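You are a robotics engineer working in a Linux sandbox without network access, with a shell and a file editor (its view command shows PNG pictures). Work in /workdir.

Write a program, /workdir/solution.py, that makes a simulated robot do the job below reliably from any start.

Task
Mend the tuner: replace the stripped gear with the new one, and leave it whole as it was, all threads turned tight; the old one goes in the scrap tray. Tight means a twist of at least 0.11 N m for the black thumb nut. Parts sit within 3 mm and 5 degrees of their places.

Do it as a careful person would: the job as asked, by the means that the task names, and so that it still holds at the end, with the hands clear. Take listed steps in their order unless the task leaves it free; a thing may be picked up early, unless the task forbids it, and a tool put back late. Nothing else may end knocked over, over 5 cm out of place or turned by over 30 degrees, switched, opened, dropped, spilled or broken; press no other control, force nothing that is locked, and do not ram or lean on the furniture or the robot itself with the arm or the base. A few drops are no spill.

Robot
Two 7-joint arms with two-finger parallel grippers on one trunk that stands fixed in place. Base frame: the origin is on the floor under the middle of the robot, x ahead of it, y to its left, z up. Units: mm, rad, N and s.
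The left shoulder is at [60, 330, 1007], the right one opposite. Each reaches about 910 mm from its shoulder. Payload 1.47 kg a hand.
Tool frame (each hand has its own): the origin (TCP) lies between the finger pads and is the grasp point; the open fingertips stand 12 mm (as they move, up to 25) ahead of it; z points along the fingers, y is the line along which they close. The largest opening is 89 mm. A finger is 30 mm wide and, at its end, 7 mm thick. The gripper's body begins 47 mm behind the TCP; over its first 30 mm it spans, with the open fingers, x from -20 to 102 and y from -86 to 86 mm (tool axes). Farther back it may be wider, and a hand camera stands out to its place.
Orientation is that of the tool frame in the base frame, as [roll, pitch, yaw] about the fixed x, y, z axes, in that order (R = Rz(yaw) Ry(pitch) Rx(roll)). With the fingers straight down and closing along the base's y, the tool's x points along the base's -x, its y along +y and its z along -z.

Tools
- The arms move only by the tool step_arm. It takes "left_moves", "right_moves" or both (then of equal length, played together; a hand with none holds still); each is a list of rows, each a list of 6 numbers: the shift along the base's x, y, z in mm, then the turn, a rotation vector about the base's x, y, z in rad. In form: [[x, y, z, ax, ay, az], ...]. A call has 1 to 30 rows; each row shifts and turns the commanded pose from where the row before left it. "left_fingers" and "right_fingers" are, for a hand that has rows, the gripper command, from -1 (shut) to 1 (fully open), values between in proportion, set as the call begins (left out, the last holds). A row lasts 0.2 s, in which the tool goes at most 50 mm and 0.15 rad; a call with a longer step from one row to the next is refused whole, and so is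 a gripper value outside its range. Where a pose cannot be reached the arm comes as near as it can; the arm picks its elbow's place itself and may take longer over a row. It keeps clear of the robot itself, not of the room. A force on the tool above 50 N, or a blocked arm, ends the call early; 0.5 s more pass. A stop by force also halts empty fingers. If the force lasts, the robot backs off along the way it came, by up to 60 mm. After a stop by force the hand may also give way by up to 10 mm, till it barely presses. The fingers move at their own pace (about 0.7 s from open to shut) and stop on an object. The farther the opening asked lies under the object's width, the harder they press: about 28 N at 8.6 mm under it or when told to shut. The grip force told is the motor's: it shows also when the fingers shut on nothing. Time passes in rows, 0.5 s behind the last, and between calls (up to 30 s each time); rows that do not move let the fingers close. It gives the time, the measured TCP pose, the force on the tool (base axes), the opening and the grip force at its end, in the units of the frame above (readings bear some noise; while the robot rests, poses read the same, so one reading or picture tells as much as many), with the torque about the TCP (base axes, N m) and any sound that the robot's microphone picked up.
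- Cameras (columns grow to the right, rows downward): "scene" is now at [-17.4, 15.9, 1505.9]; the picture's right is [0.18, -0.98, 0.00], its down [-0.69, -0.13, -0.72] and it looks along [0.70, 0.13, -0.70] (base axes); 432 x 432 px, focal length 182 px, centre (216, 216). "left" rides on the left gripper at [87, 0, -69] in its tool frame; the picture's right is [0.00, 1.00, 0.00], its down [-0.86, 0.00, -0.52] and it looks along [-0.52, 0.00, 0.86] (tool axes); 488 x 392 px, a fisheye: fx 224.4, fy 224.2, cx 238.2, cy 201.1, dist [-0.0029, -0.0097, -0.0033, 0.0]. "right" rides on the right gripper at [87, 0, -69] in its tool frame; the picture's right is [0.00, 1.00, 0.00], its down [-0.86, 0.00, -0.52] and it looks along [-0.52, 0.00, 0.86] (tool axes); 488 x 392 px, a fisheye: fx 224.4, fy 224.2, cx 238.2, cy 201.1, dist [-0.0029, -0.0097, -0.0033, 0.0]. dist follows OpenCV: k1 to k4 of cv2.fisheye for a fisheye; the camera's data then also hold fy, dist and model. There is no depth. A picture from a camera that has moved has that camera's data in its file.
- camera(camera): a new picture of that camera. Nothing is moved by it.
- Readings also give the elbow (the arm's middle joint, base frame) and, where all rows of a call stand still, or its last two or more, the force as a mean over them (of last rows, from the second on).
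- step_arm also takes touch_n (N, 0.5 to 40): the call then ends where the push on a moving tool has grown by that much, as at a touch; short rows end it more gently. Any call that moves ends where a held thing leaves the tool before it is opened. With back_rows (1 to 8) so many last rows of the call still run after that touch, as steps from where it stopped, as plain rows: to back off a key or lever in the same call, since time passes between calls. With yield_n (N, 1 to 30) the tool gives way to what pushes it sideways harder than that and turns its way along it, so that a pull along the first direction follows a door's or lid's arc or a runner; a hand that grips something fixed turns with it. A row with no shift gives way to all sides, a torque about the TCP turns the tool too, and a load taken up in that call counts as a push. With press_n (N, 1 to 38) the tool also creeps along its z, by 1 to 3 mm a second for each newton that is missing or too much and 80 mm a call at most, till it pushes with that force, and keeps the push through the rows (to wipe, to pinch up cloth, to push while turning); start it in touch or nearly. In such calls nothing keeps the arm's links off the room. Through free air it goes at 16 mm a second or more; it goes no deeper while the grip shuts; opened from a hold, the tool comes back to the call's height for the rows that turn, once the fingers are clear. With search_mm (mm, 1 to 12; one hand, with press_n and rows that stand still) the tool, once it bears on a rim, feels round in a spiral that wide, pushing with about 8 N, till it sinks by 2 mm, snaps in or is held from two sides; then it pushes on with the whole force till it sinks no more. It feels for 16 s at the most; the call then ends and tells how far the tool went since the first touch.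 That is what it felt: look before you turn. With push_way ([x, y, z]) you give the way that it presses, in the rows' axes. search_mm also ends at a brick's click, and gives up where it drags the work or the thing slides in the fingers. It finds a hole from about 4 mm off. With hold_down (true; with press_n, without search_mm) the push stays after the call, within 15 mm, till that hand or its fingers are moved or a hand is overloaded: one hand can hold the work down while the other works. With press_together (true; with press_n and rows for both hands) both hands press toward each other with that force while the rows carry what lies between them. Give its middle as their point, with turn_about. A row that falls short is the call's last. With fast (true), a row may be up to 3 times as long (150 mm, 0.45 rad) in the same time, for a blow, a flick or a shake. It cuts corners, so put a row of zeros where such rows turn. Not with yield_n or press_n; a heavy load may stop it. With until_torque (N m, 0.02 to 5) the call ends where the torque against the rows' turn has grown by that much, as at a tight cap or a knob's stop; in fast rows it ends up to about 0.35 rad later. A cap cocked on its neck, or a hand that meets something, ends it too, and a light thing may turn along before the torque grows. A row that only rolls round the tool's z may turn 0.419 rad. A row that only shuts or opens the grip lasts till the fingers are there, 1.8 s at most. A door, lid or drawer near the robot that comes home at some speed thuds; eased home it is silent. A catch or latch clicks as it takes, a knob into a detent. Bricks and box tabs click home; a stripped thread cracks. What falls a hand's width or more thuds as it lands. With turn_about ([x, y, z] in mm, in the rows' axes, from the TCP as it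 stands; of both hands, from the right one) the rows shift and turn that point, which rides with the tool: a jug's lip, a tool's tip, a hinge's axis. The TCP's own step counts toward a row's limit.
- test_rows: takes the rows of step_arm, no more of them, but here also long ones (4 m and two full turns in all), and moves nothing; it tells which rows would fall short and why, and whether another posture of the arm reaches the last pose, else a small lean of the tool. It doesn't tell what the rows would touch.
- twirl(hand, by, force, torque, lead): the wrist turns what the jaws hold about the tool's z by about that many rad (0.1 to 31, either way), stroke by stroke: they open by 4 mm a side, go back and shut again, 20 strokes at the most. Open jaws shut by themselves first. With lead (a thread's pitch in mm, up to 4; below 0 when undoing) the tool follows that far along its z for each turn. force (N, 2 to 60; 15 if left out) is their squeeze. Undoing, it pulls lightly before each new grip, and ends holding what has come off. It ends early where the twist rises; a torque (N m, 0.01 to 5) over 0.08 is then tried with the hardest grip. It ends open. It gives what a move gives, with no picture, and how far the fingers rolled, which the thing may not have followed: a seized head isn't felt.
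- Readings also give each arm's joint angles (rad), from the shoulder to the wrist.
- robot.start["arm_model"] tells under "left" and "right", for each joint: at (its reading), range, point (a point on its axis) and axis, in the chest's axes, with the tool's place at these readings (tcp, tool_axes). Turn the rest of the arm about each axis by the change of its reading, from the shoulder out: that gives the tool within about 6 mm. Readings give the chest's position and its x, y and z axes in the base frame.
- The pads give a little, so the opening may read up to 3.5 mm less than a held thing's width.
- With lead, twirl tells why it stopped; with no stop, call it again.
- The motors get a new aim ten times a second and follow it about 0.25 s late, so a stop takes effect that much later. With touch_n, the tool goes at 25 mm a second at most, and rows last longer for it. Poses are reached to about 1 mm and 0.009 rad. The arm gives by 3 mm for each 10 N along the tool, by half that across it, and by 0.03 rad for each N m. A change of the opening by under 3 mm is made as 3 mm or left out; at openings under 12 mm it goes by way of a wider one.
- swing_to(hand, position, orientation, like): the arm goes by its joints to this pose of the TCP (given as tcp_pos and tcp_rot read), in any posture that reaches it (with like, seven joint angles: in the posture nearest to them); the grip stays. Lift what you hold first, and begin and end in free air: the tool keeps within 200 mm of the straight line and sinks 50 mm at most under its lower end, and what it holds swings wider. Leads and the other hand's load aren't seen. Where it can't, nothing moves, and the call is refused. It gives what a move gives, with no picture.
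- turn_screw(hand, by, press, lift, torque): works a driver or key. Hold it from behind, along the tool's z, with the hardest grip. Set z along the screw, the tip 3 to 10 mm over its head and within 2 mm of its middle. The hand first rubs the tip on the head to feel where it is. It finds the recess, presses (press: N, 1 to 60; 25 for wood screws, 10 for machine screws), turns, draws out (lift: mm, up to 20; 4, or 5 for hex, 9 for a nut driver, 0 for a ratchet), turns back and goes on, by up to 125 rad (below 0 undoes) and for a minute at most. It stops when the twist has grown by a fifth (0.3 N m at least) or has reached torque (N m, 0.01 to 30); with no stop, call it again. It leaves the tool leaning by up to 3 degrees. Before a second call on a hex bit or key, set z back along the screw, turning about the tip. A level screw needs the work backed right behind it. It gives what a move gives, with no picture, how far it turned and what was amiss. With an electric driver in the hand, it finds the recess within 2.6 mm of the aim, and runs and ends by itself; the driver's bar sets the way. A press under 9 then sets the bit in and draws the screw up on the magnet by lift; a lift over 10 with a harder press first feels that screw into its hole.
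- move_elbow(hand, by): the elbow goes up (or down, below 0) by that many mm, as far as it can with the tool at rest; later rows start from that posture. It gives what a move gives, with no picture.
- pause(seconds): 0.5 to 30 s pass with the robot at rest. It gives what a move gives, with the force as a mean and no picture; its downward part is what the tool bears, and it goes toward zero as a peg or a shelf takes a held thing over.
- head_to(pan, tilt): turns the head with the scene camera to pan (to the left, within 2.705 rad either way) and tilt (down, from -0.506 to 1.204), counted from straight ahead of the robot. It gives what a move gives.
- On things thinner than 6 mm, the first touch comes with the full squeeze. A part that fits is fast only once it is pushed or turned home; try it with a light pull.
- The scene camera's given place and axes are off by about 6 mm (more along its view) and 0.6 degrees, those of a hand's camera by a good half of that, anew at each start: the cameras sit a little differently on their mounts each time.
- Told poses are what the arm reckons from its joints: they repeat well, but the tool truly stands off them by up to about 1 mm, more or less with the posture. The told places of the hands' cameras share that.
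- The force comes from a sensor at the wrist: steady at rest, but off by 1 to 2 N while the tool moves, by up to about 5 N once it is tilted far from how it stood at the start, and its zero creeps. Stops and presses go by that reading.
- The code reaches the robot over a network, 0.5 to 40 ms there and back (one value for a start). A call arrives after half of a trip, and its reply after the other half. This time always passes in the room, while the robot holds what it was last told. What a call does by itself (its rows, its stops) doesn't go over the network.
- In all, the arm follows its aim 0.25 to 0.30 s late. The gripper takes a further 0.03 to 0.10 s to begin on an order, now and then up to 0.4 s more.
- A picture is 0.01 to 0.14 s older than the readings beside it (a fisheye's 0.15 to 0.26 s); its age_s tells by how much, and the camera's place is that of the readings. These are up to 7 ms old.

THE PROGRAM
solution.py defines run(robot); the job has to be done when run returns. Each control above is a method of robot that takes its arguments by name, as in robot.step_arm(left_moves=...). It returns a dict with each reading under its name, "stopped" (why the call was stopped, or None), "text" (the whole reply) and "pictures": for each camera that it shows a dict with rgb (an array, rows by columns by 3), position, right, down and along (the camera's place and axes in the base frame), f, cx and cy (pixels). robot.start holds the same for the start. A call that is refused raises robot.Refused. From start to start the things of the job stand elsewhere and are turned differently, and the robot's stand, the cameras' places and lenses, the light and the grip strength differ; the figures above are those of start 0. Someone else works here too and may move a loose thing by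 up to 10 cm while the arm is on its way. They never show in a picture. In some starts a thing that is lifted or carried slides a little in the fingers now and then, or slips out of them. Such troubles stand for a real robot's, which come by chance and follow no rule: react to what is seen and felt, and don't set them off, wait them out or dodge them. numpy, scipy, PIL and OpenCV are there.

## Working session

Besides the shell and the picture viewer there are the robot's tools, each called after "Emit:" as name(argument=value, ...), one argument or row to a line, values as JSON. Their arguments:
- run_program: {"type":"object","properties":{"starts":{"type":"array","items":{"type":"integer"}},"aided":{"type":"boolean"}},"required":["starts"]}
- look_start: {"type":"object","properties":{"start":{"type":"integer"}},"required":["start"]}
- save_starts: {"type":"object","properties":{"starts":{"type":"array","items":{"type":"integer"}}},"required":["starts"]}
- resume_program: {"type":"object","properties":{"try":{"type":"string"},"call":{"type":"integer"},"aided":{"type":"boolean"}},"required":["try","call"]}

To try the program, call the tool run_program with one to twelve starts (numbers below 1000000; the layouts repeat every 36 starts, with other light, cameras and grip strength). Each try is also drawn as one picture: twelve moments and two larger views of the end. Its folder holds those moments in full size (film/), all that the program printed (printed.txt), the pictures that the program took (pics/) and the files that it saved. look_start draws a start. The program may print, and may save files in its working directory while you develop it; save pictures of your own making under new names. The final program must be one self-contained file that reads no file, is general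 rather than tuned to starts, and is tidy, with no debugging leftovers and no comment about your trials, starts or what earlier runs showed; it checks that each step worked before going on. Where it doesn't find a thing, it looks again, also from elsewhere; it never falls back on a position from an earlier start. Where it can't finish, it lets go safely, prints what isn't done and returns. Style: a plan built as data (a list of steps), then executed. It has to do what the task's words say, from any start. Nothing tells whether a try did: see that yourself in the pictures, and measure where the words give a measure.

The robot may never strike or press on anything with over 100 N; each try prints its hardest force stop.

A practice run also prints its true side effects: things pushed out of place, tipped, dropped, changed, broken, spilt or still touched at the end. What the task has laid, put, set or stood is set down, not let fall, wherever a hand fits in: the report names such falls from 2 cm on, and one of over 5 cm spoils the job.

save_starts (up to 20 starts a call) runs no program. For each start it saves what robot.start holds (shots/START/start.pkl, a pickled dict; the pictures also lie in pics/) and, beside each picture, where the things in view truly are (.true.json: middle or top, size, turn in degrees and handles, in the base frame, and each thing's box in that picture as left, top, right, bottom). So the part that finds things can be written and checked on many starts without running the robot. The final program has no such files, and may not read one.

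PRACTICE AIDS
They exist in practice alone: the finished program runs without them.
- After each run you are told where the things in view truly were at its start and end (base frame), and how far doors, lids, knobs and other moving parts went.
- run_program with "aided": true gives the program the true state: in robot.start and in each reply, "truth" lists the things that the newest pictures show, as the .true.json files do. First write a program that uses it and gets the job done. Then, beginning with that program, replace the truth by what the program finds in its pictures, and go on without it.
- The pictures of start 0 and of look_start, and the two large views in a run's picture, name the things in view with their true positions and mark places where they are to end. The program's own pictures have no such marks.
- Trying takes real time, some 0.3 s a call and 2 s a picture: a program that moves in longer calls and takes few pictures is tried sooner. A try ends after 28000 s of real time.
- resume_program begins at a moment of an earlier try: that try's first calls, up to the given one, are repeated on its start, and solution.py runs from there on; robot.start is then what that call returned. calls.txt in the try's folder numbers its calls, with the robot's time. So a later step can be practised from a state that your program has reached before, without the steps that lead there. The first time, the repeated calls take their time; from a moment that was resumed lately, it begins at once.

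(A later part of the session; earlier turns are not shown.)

```bash
cd /workdir && cat p1_vision.py
```

```text
"""Mends the tuner: thumb nut off, stripped gear into the scrap tray, new gear on, nut on and tight.

Lengths are in mm and angles in rad, in the base frame. One hand does the work, guided by its own camera.
"""
import itertools
from dataclasses import dataclass

import cv2
import numpy as np
from scipy import ndimage, optimize, spatial
from scipy.spatial.transform import Rotation as Rot

PI = np.pi
UP = np.array([0.0, 0.0, 1.0])

# Heights of the tuner in its block, and of the tray, over the bench.
PLATE_TOP, GEAR_SEAT, NUT_SEAT, NUT_CATCH, STUD_TOP = 37.0, 40.0, 50.0, 55.0, 57.0
TRAY_FLOOR, TRAY_RIM = 4.0, 22.0
TRAY_SIZE = np.array([90.0, 120.0])
TEETH, TOOTH_DEPTH, HUB_HEIGHT = 20, 2.0, 2.0
HOLE_TO_TEETH = 0.035       # from the middle of a tooth gap to the normal of the square hole's side
LEAD = 0.8 / (2 * PI)       # the nut's travel per rad
THREAD = 6 * 2 * PI         # the nut's turn from first catch to seat
TIGHT = 0.16                # N m; the task asks for 0.11 at least

# The gripper and the arm.
FINGER_AHEAD, SHUT_FINGER_AHEAD = 23.8, 22.9
FINGER_WIDTH, FINGER_THICKNESS = 30.0, 7.0
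WIDE, SHUT = 89.0, 0.0
CAMERA_OUT = 87.0
WRIST_BEHIND, WRIST_REACH = 247.0, 712.0
WRIST_ROLL = (0.55, 5.75)   # the hand's yaw, counted from the line from its shoulder
TIP_GAP = 1.5               # left between the fingertips and what lies under them
CARRY = 88.0                # TCP height over the bench at which a held part clears the stud


class Trouble(Exception):
    """A step did not go as it should."""


def require(condition, trouble):
    if not condition:
        raise Trouble(trouble)


# ---------------------------------------------------------------- geometry

def heading(yaw):
    return np.array([np.cos(yaw), np.sin(yaw), 0.0])


def level(point, z):
    return np.array([point[0], point[1], z], float)


def apart(a, b):
    """Level distance."""
    return np.linalg.norm((np.asarray(a) - b)[..., :2], axis=-1)


def wrap(angle, period=2 * PI):
    return (angle + period / 2) % period - period / 2


def along_across(points, origin, yaw):
    return (points - origin) @ heading(yaw), (points - origin) @ heading(yaw + PI / 2)


def posed(yaw, lean=0.0):
    """A turn by lean about the y axis and then by yaw about the vertical."""
    return Rot.from_euler("ZY", [yaw, lean])


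def attitude(yaw, lean=0.0):
    """The tool pointing down, its camera behind the yaw's heading; lean swings the fingers to that side."""
    return posed(yaw, lean + PI)


def lattice(centre, half, pitch):
    """A level square of points; the first index runs along x."""
    steps = np.arange(-round(half / pitch), round(half / pitch) + 1) * pitch
    return centre + steps[:, None, None] * heading(0) + steps[None, :, None] * heading(PI / 2)


def ramp(values, low, high):
    return np.clip((values - low) / (high - low), 0, 1)


def blur(image, sigma):
    return cv2.GaussianBlur(np.asarray(image, np.float32), (0, 0), sigma)


def ring_mean(values, inner, outer, pitch):
    off = apart(lattice(np.zeros(3), outer, pitch), np.zeros(3))
    kernel = ((off >= inner) & (off <= outer)).astype(np.float32)
    return cv2.filter2D(np.asarray(values, np.float32), -1, kernel / kernel.sum(), borderType=cv2.BORDER_CONSTANT)


def peak(values):
    """Index of the greatest value, to a fraction of a step."""
    index = np.array(np.unravel_index(np.argmax(values), values.shape))
    fine = index.astype(float)
    for axis, step in enumerate(np.eye(values.ndim, dtype=int)):
        if 0 < index[axis] < values.shape[axis] - 1:
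            a, b, c = (values[tuple(index + k * step)] for k in (-1, 0, 1))
            fine[axis] += 0.5 * (a - c) / min(a - 2 * b + c, -1e-9)
    return fine


def best_places(scores, points, least, spacing):
    """The points at which scores has a local maximum of least or more, the best first."""
    scores = blur(scores, 1)
    tops = (scores == ndimage.maximum_filter(scores, spacing)) & (scores >= least)
    return list(points[tops][np.argsort(-scores[tops])])


def climb(score, start, steps):
    """The values near start at which score is greatest, and that score."""
    start, steps = np.array(start, float), np.array(steps, float)
    simplex = np.vstack([np.zeros(len(start)), np.eye(len(start))])
    best = optimize.minimize(lambda x: -score(start + x * steps), simplex[0], method="Nelder-Mead",
                             options=dict(initial_simplex=simplex, xatol=0.05, fatol=1e-3))
    return start + best.x * steps, -best.fun


# ---------------------------------------------------------------- pictures

class View:
    """One picture and its camera. The mount holds the camera's error: shift, turn and share of focal length."""

    def __init__(self, picture, mount=np.zeros(7), opening=WIDE):
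        self.picture, self.opening = picture, opening
        self.rgb = np.asarray(picture["rgb"], np.float32)
        self.fisheye = picture.get("model") == "fisheye"
        self.middle = np.array([picture["cx"], picture["cy"]])
        self.told = Rot.from_matrix(np.array([picture[axis] for axis in ("right", "down", "along")]).T)
        self.set_mount(mount)
        colours = self.rgb[self.shows(np.indices(self.rgb.shape[1::-1]).T)]
        light = colours.sum(-1)
        low, high = np.percentile(light, [80, 95])
        self.white = np.median(colours[(light >= low) & (light <= high)], axis=0) + 1

    def set_mount(self, mount):
        self.position = np.array(self.picture["position"]) + self.told.apply(np.array(mount[:3]))
        self.axes = (self.told * Rot.from_rotvec(np.array(mount[3:6]))).as_matrix()
        self.focal = np.array([self.picture["f"], self.picture.get("fy", self.picture["f"])]) * (1 + mount[6])

    def bend(self, angle):
        return 1 + sum(k * angle ** (2 * i + 2) for i, k in enumerate(self.picture["dist"]))

    def project(self, points):
        local = (points - self.position) @ self.axes
        if not self.fisheye:
            return self.middle + self.focal * local[..., :2] / np.maximum(local[..., 2:], 1e-3)
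        off = np.linalg.norm(local[..., :2], axis=-1, keepdims=True) + 1e-9
        angle = np.minimum(np.arctan2(off, local[..., 2:]), 1.5)
        return self.middle + self.focal * angle * self.bend(angle) * local[..., :2] / off

    def on_level(self, pixels, z):
        """Where the rays through these pixels of a hand's camera meet the height z."""
        flat = (pixels - self.middle) / self.focal
        off = np.linalg.norm(flat, axis=-1, keepdims=True) + 1e-9
        angle = off
        for _ in range(4):
            angle = off / self.bend(angle)
        rays = np.concatenate([np.sin(angle) * flat / off, np.cos(angle)], -1) @ self.axes.T
        return self.position + rays * (z - self.position[2]) / rays[..., 2:]

    def shows(self, pixels):
        """Which pixels show the room, and not the lens's rim or the gripper."""
        inside = ((pixels > 1) & (pixels < np.array(self.rgb.shape[1::-1]) - 2)).all(-1)
        if self.fisheye:
            across, down = np.moveaxis((pixels - self.middle) / self.focal, -1, 0)
            past_pads = abs(across) - self.opening / 270
            fingers = (down > 0.05) & (past_pads > -0.07) & (past_pads < 0.12 + 1.3 * down)
            inside &= (np.hypot(across, down) < 1.0) & (down < 0.52) & ~fingers
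        return inside

    def shades(self, points):
        """Red, green and blue at a grid of points, as shares of the bench's, and where they are seen."""
        pixels = self.project(points).astype(np.float32)
        colour = cv2.remap(self.rgb, pixels, None, cv2.INTER_CUBIC, borderMode=cv2.BORDER_REPLICATE)
        return np.moveaxis(np.clip(colour, 0, 255) / self.white, -1, 0), self.shows(pixels)

    def bare(self, points):
        """Where the bare bench is seen, lit or in shadow."""
        rgb, seen = self.shades(points)
        red, green, blue = (blur(channel, 1) for channel in rgb)
        return seen & (green > 0.35) & (red < 1.25 * green) & (red > 0.85 * green) & (blue > 0.7 * green)


def find_bench_height(views, centre, heights):
    """The height at which the views, laid flat, look most alike."""
    scores = np.zeros(len(heights))
    for k, z in enumerate(heights):
        laid = [view.shades(lattice(level(centre, z), 320, 4)) for view in views]
        laid = [(blur(np.minimum(rgb[2], 1), 0.7) - blur(np.minimum(rgb[2], 1), 4), seen) for rgb, seen in laid]
        for (a, seen_a), (b, seen_b) in itertools.combinations(laid, 2):
            both = seen_a & seen_b
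            scores[k] += (a * b)[both].sum() / np.sqrt(((a * a)[both].sum() + 10) * ((b * b)[both].sum() + 10))
    return np.interp(peak(scores)[0], np.arange(len(heights)), heights)


def grain_matches(views, centre, reach, pitch=0.7, half=15):
    """Pairs of pixels that show the same bit of the bench's grain: view, view, pixel, pixel."""
    points = lattice(centre, 220, pitch)
    grains, masks = [], []
    for view in views:
        (_, green, blue), _ = view.shades(points)
        grain = np.log(green + blue + 0.1)
        grains.append(blur(grain, 1) - blur(grain, 4))
        steep = apart(points, view.position) < 1.3 * (view.position[2] - centre[2])
        masks.append(ndimage.minimum_filter(ndimage.median_filter(view.bare(points), 5) & steep, 2 * half + 7))
    span = half + int(reach / pitch)
    found = []
    for i, j in itertools.combinations(range(len(views)), 2):
        for r, c in itertools.product(range(span, len(points) - span, half + 5), repeat=2):
            if masks[i][r, c] and masks[j][r, c]:
                score = cv2.matchTemplate(grains[j][r - span:r + span + 1, c - span:c + span + 1],
                                          grains[i][r - half:r + half + 1, c - half:c + half + 1], cv2.TM_CCOEFF_NORMED)
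                if score.max() > 0.55:
                    shift = np.append(peak(score) - (span - half), 0) * pitch
                    found.append((i, j, *views[i].project(points[r, c]), *views[j].project(points[r, c] + shift)))
    return np.array(found).reshape(-1, 6)


def calibrate(views, centre, mount, reaches):
    """The mount with which all views agree on the grain of a bench at centre's height."""
    unit = np.array([1, 1, 1, 0.01, 0.01, 0.01, 0.01])
    leeway = np.r_[30, 30, 30, 3, 3, 3, 1, np.ones(3 * len(views))]

    def misfit(x):
        ends = np.zeros((2, len(found), 3))
        for k, view in enumerate(views):
            view.set_mount(x[:7] * unit)
            view.position += x[7 + 3 * k:10 + 3 * k]
            for side in range(2):
                rows = found[:, side] == k
                ends[side, rows] = view.on_level(found[rows, 2 + 2 * side:4 + 2 * side], centre[2])
        return (ends[0] - ends[1])[:, :2]

    def weighted(x):
        return np.r_[(misfit(x) * weights[:, None]).ravel(), 0.5 * x / leeway]

    for reach in reaches:
        for view in views:
            view.set_mount(mount)
        found = grain_matches(views, centre, reach)
        require(len(found) >= 60, "the bench shows too little grain to calibrate the camera")
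        x = np.r_[mount / unit, np.zeros(3 * len(views))]
        weights = np.ones(len(found))
        for scale in (reach / 4, reach / 8, 0.6, 0.4):
            error = np.linalg.norm(misfit(x), axis=1)
            weights = 1 / (1 + (error / max(scale, np.percentile(error, 30))) ** 2)
            x = optimize.least_squares(weighted, x).x
        require(np.median(np.linalg.norm(misfit(x), axis=1)) < 0.6, "the views disagree on the bench's grain")
        mount = x[:7] * unit
    for view in views:
        view.set_mount(mount)
    return mount


# ---------------------------------------------------------------- the tuner and the tray

def tuner_guesses(views, centre, half=380, pitch=2.5):
    """Places that show a dark middle on a bright plate on a brown block, the likeliest first."""
    total = 0
    for view in views:
        (top_red, _, _), _ = view.shades(lattice(centre + NUT_SEAT * UP, half, pitch))
        (red, green, blue), seen = view.shades(lattice(centre + PLATE_TOP * UP, half, pitch))
        brown = ramp(red / (blue + 0.05), 1.15, 1.5) * ramp(red, 0.15, 0.3) * ramp(green / (blue + 0.05), 0.9, 1.1)
        dark = ring_mean(ramp(top_red, 0.75, 0.45), 0, 9, pitch)
        bright = ring_mean(ramp(blue, 0.45, 0.8) * (1 - brown), 14, 24, pitch)
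        alone = ring_mean(view.bare(lattice(centre + 20 * UP, half, pitch)), 70, 90, pitch)
        total = total + dark * bright * alone * ring_mean(brown * seen, 29, 37, pitch) ** 2
    return best_places(total, lattice(centre, half, pitch), 0.005, 31)


def off_plate(a, b):
    """Distance outside the plate's edge; a runs from the stud toward the worm, b along the worm."""
    a, b = abs(a - 3.5) - 20, abs(b) - 20
    return np.hypot(np.maximum(a, 0), np.maximum(b, 0)) + np.minimum(np.maximum(a, b), 0) - 4


def whole_tuner(a, b):
    worm = (abs(a - 20) < 5) & (abs(b) < 11)
    shaft = (abs(a - 20) < 2.5) & (b < -12)
    return ((off_plate(a, b) < 0) & (np.hypot(a, b) > 14) & ~worm) | shaft


def plate_edge(a, b):
    off = off_plate(a, b)
    return -off * np.exp(-off ** 2 / 2) * ((a < 11) | ((a > 25.5) & (abs(b) < 12)))


def match_pattern(view, stud, pattern, reach, yaws, pitch, size=32):
    """Stud and yaw at which a light-and-dark pattern at the plate's height fits best, and how well."""
    (_, _, blue), _ = view.shades(lattice(stud + PLATE_TOP * UP, size + reach, pitch))
    offsets = lattice(np.zeros(3), size, pitch)
    scores = np.array([cv2.matchTemplate(blue.astype(np.float32), blur(pattern(*along_across(offsets, 0, yaw)), 0.7),
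                                         cv2.TM_CCOEFF_NORMED) for yaw in yaws])
    turn, *shift = peak(scores)
    place = stud + np.append(np.array(shift) - (scores.shape[1] - 1) / 2, 0) * pitch
    return place, np.interp(turn, np.arange(len(yaws)), yaws), scores.max()


def match_tuner(view, guess):
    return match_pattern(view, guess, whole_tuner, 60, np.arange(-PI, PI, PI / 36), 1.0)


def match_plate(view, stud, yaw):
    return match_pattern(view, stud, plate_edge, 7, yaw + np.linspace(-0.12, 0.12, 17), 0.25)


def tuner_heights(a, b):
    """How high the tuner and its block stand over the bench, without gear and nut."""
    boxes = [(0, 0, 54, 40, 9.0), (0, 0, 37, 40, PLATE_TOP), (20, 0, 7, 25, NUT_SEAT), (20, -38, 4, 16, NUT_SEAT),
             (20, -66, 14, 17, NUT_SEAT), (0, 0, 4, 4, STUD_TOP)]
    return np.max([top * ((abs(a - a0) < da) & (abs(b - b0) < db)) for a0, b0, da, db, top in boxes], axis=0)


def find_tray(views, centre, half=380, pitch=2.0):
    """The red tray's middle and the heading of its short side, or None."""
    points = lattice(centre + (TRAY_RIM - 4) * UP, half, pitch)
    votes, counts = 0, 0.3
    for view in views:
        (red, green, blue), seen = view.shades(points)
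        votes += seen * (red > 0.15) * ramp(red / (green + 0.03), 1.7, 2.1) * ramp(green / (blue + 0.02), 1.35, 1.15)
        counts += seen
    red = ndimage.binary_closing(votes / counts > 0.3, iterations=3)
    trays = []
    for outline in cv2.findContours(red.astype(np.uint8), cv2.RETR_EXTERNAL, cv2.CHAIN_APPROX_SIMPLE)[0]:
        corners = cv2.boxPoints(cv2.minAreaRect(outline))[:, ::-1] * pitch
        sides = sorted((corners[1] - corners[0], corners[2] - corners[1]), key=np.linalg.norm)
        misfit = abs(np.linalg.norm(sides, axis=1) - TRAY_SIZE).sum()
        if misfit < 30 and cv2.contourArea(outline) * pitch ** 2 > 0.6 * TRAY_SIZE.prod():
            trays.append((misfit, level(points[0, 0, :2] + corners.mean(0), centre[2]), np.arctan2(*sides[0][::-1])))
    return min(trays, key=lambda tray: tray[0])[1:] if trays else None


def drill_base(views, centre, pitch=5.0):
    """Points of the bench that the drill's green base covers; its table hangs over them."""
    points = lattice(centre + 20 * UP, 400, pitch)
    votes = 0
    for view in views:
        (red, green, blue), seen = view.shades(points)
        votes += seen & (green > 1.25 * red) & (green > 0.12) & (green > 0.9 * blue)
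    return points[ndimage.binary_opening(votes > 0, iterations=2)] - 20 * UP


# ---------------------------------------------------------------- the loose parts

def black(red, green, blue):
    return ramp(red, 0.5, 0.35) * ramp(red - blue, 0.12, 0.06) * ramp(green - red, 0.08, 0.04)


def dark_brown(red, green, blue):
    return ramp(red, 0.68, 0.55) * ramp(red / (blue + 0.03), 1.2, 1.5) * ramp(green / (red + 0.02), 0.4, 0.5) \
        * ramp(green / (red + 0.02), 0.85, 0.75)


def brass(red, green, blue):
    return ramp(green / (blue + 0.03), 1.25, 1.7) * ramp(green / (red + 0.02), 0.62, 0.75) * ramp(red / (green + 0.02), 0.85, 0.95)


@dataclass(frozen=True)
class Part:
    name: str
    width: float
    height: float
    colour: callable
    toothed: bool

    def slices(self, swell=0.0):
        """The part's outline at nine heights, about its middle."""
        turn = np.linspace(0, 2 * PI, 6 * TEETH, endpoint=False)
        gaps = ramp(np.cos(TEETH * (turn + HOLE_TO_TEETH)), -0.6, 0.6)
        radius = self.width / 2 + swell - self.toothed * TOOTH_DEPTH * gaps
        heights = np.linspace(0, self.height - self.toothed * HUB_HEIGHT, 9) - self.height / 2
        return np.stack(np.broadcast_arrays(radius * np.cos(turn), radius * np.sin(turn), heights[:, None]), -1)

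    def under(self, tilt):
        """How far the part reaches under its middle."""
        return self.width / 2 * abs(np.sin(tilt)) + self.height / 2 * abs(np.cos(tilt))


NUT = Part("thumb nut", 18.0, 8.0, black, False)
OLD_GEAR = Part("stripped gear", 28.0, 10.0, dark_brown, True)
NEW_GEAR = Part("new gear", 28.0, 10.0, brass, True)


@dataclass
class Pose:
    """How a part lies: flat with a side of its hole toward yaw, or with its axis tilted toward yaw."""
    middle: np.ndarray
    yaw: float
    tilt: float
    fit: float


class Outline:
    """Tells how well a part's outline explains the edges in one view."""

    def __init__(self, view, part, near):
        self.view, self.part = view, part
        half = int((part.width / 2 + 16) * view.focal[0] / np.linalg.norm(near - view.position)) + 4
        middle = view.project(near).round()
        self.size, self.corner = 2 * half + 1, middle - half
        self.colour = cv2.getRectSubPix(view.rgb, (self.size, self.size), tuple(middle))
        self.mean = blur(self.colour, 2)
        self.spread = (blur(self.colour ** 2, 2) - self.mean ** 2).sum(-1) + 60
        self.likeness = part.colour(*np.moveaxis(self.colour / view.white, -1, 0))

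    def cover(self, middle, turn, swell):
        canvas = np.zeros((4 * self.size, 4 * self.size), np.uint8)
        pixels = (self.view.project(self.part.slices(swell) @ turn.as_matrix().T + middle) - self.corner) * 4 + 1.5
        for outline in (pixels * 16).round().astype(np.int32):
            cv2.fillPoly(canvas, [outline], 255, shift=4)
        return blur(cv2.resize(canvas, (self.size, self.size), interpolation=cv2.INTER_AREA), 0.7) / 255

    def score(self, middle, turn, swell=-0.2):
        cover = self.cover(middle, turn, np.clip(swell, -0.8, 0.5))
        mean = blur(cover, 2)
        spread = blur(cover ** 2, 2) - mean ** 2
        joint = blur(self.colour * cover[..., None], 2) - self.mean * mean[..., None]
        return ((joint ** 2).sum(-1) / self.spread).sum() / (spread.sum() + 1)

    def overlap(self, middle, turn):
        cover = self.cover(middle, turn, 0)
        return 2 * (cover * self.likeness).sum() / (cover.sum() + self.likeness.sum() + 1)


def part_guesses(view, part, centre, half=300, pitch=1.5):
    """Places at centre's height that show a spot of the part's colour and size, the likeliest first."""
    points = lattice(centre, half, pitch)
    rgb, seen = view.shades(points)
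    likeness = part.colour(*rgb)
    radius = part.width / 2
    score = ring_mean(likeness * seen, 0, radius - 1, pitch) - ring_mean(likeness, radius + 5, radius + 11, pitch)
    return best_places(score, points, 0.3, 15)


def fit_flat(views, part, near):
    """The pose of a part that lies flat with its middle at near's height; a gear's yaw is that of a tooth gap."""
    outlines = [Outline(view, part, near) for view in views]

    def score(x):
        return np.mean([outline.score(level(x, near[2]), posed(x[2]), x[3]) for outline in outlines])

    x = max(((*point[:2], 0, -0.2) for point in lattice(near, 4.5, 1.5).reshape(-1, 3)), key=score)
    if part.toothed:
        x = max(((*point[:2], yaw, -0.2) for point in lattice(level(x, 0), 1, 1).reshape(-1, 3)
                 for yaw in np.arange(6) * 2 * PI / TEETH / 6), key=score)
    x, fit = climb(score, x, (0.7, 0.7, 0.04, -0.3))
    return Pose(level(x, near[2]), x[2], 0.0, fit)


def fit_tilted(views, part, near):
    """The pose of a part that may lie in any way."""
    outlines = [Outline(view, part, near) for view in views]

    def score(x):
        return np.mean([outline.score(x[:3], posed(x[3], x[4]) * posed(x[5])) for outline in outlines])

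    def overlap(x):
        return np.mean([outline.overlap(x[:3], posed(x[3], x[4])) for outline in outlines])

    turns = [(yaw, tilt) for tilt in (0.5, 1.0, PI / 2) for yaw in np.arange(12) * PI / 6]
    starts = sorted(((*near, *turn) for turn in turns), key=overlap)[-3:]
    fits = []
    for start in starts:
        x, _ = climb(overlap, start, (2, 2, 3, 0.3, 0.3))
        x = max(((*x, spin) for spin in np.arange(6) * 2 * PI / TEETH / 6), key=score)
        fits.append(climb(score, x, (0.7, 0.7, 1, 0.1, 0.1, 0.04)))
    x, fit = max(fits, key=lambda found: found[1])
    return Pose(x[:3], x[3], wrap(x[4], PI), fit)


def hole_yaw(views, part, pose):
    """Of the tooth gaps of a gear that lies flat, one that a side of its square hole faces."""
    turn = np.linspace(0, 2 * PI, 80, endpoint=False)
    rings = np.array([4.4, 4.8, 5.2, 6.8])[:, None, None] * np.array([heading(angle) for angle in turn])
    wave = 0
    for view in views:
        rgb, _ = view.shades(pose.middle + part.height / 2 * UP + rings)
        unlike_hub = np.linalg.norm(rgb[:, :3] - np.median(rgb[:, 3], axis=1)[:, None, None], axis=0).mean(0)
        wave -= (unlike_hub * np.exp(4j * turn)).mean()
    seen = np.angle(wave) / 4
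    return seen + wrap(pose.yaw - seen, 2 * PI / TEETH)


def find_part(views, part, guess):
    """The pose of the part that the first view shows at guess, on the bench or above it."""
    pixel = views[0].project(guess)
    ray = np.array([views[0].on_level(pixel, guess[2] + rise) for rise in np.arange(0, 62, 2.0)])
    disc = lattice(np.zeros(3), part.width / 2 + 3, 1.5)
    weight = np.where(apart(disc, np.zeros(3)) < part.width / 2, 1, -0.5)
    near = max(ray, key=lambda point: sum((part.colour(*view.shades(point + disc)[0]) * weight).sum() for view in views))
    if near[2] < guess[2] + 7:
        pose = fit_flat(views, part, guess)
    else:
        pose = fit_flat(views, part, near)
    outlines = [Outline(view, part, pose.middle) for view in views]
    x, fit = climb(lambda x: np.mean([outline.score(x[:3], posed(x[3]), x[4]) for outline in outlines]),
                   (*pose.middle, pose.yaw, -0.2), (0.5, 0.5, 2, 0.03, -0.3))
    if abs(x[2] - guess[2]) > 2.5:
        pose = Pose(x[:3], x[3], 0.0, fit)
    if pose.fit < 0.6:
        tilted = fit_tilted(views, part, near)
        if tilted.fit > pose.fit + 0.05 and abs(tilted.tilt) > 0.15:
            return tilted
    if part.toothed:
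        pose.yaw = hole_yaw(views, part, pose)
    return pose
```

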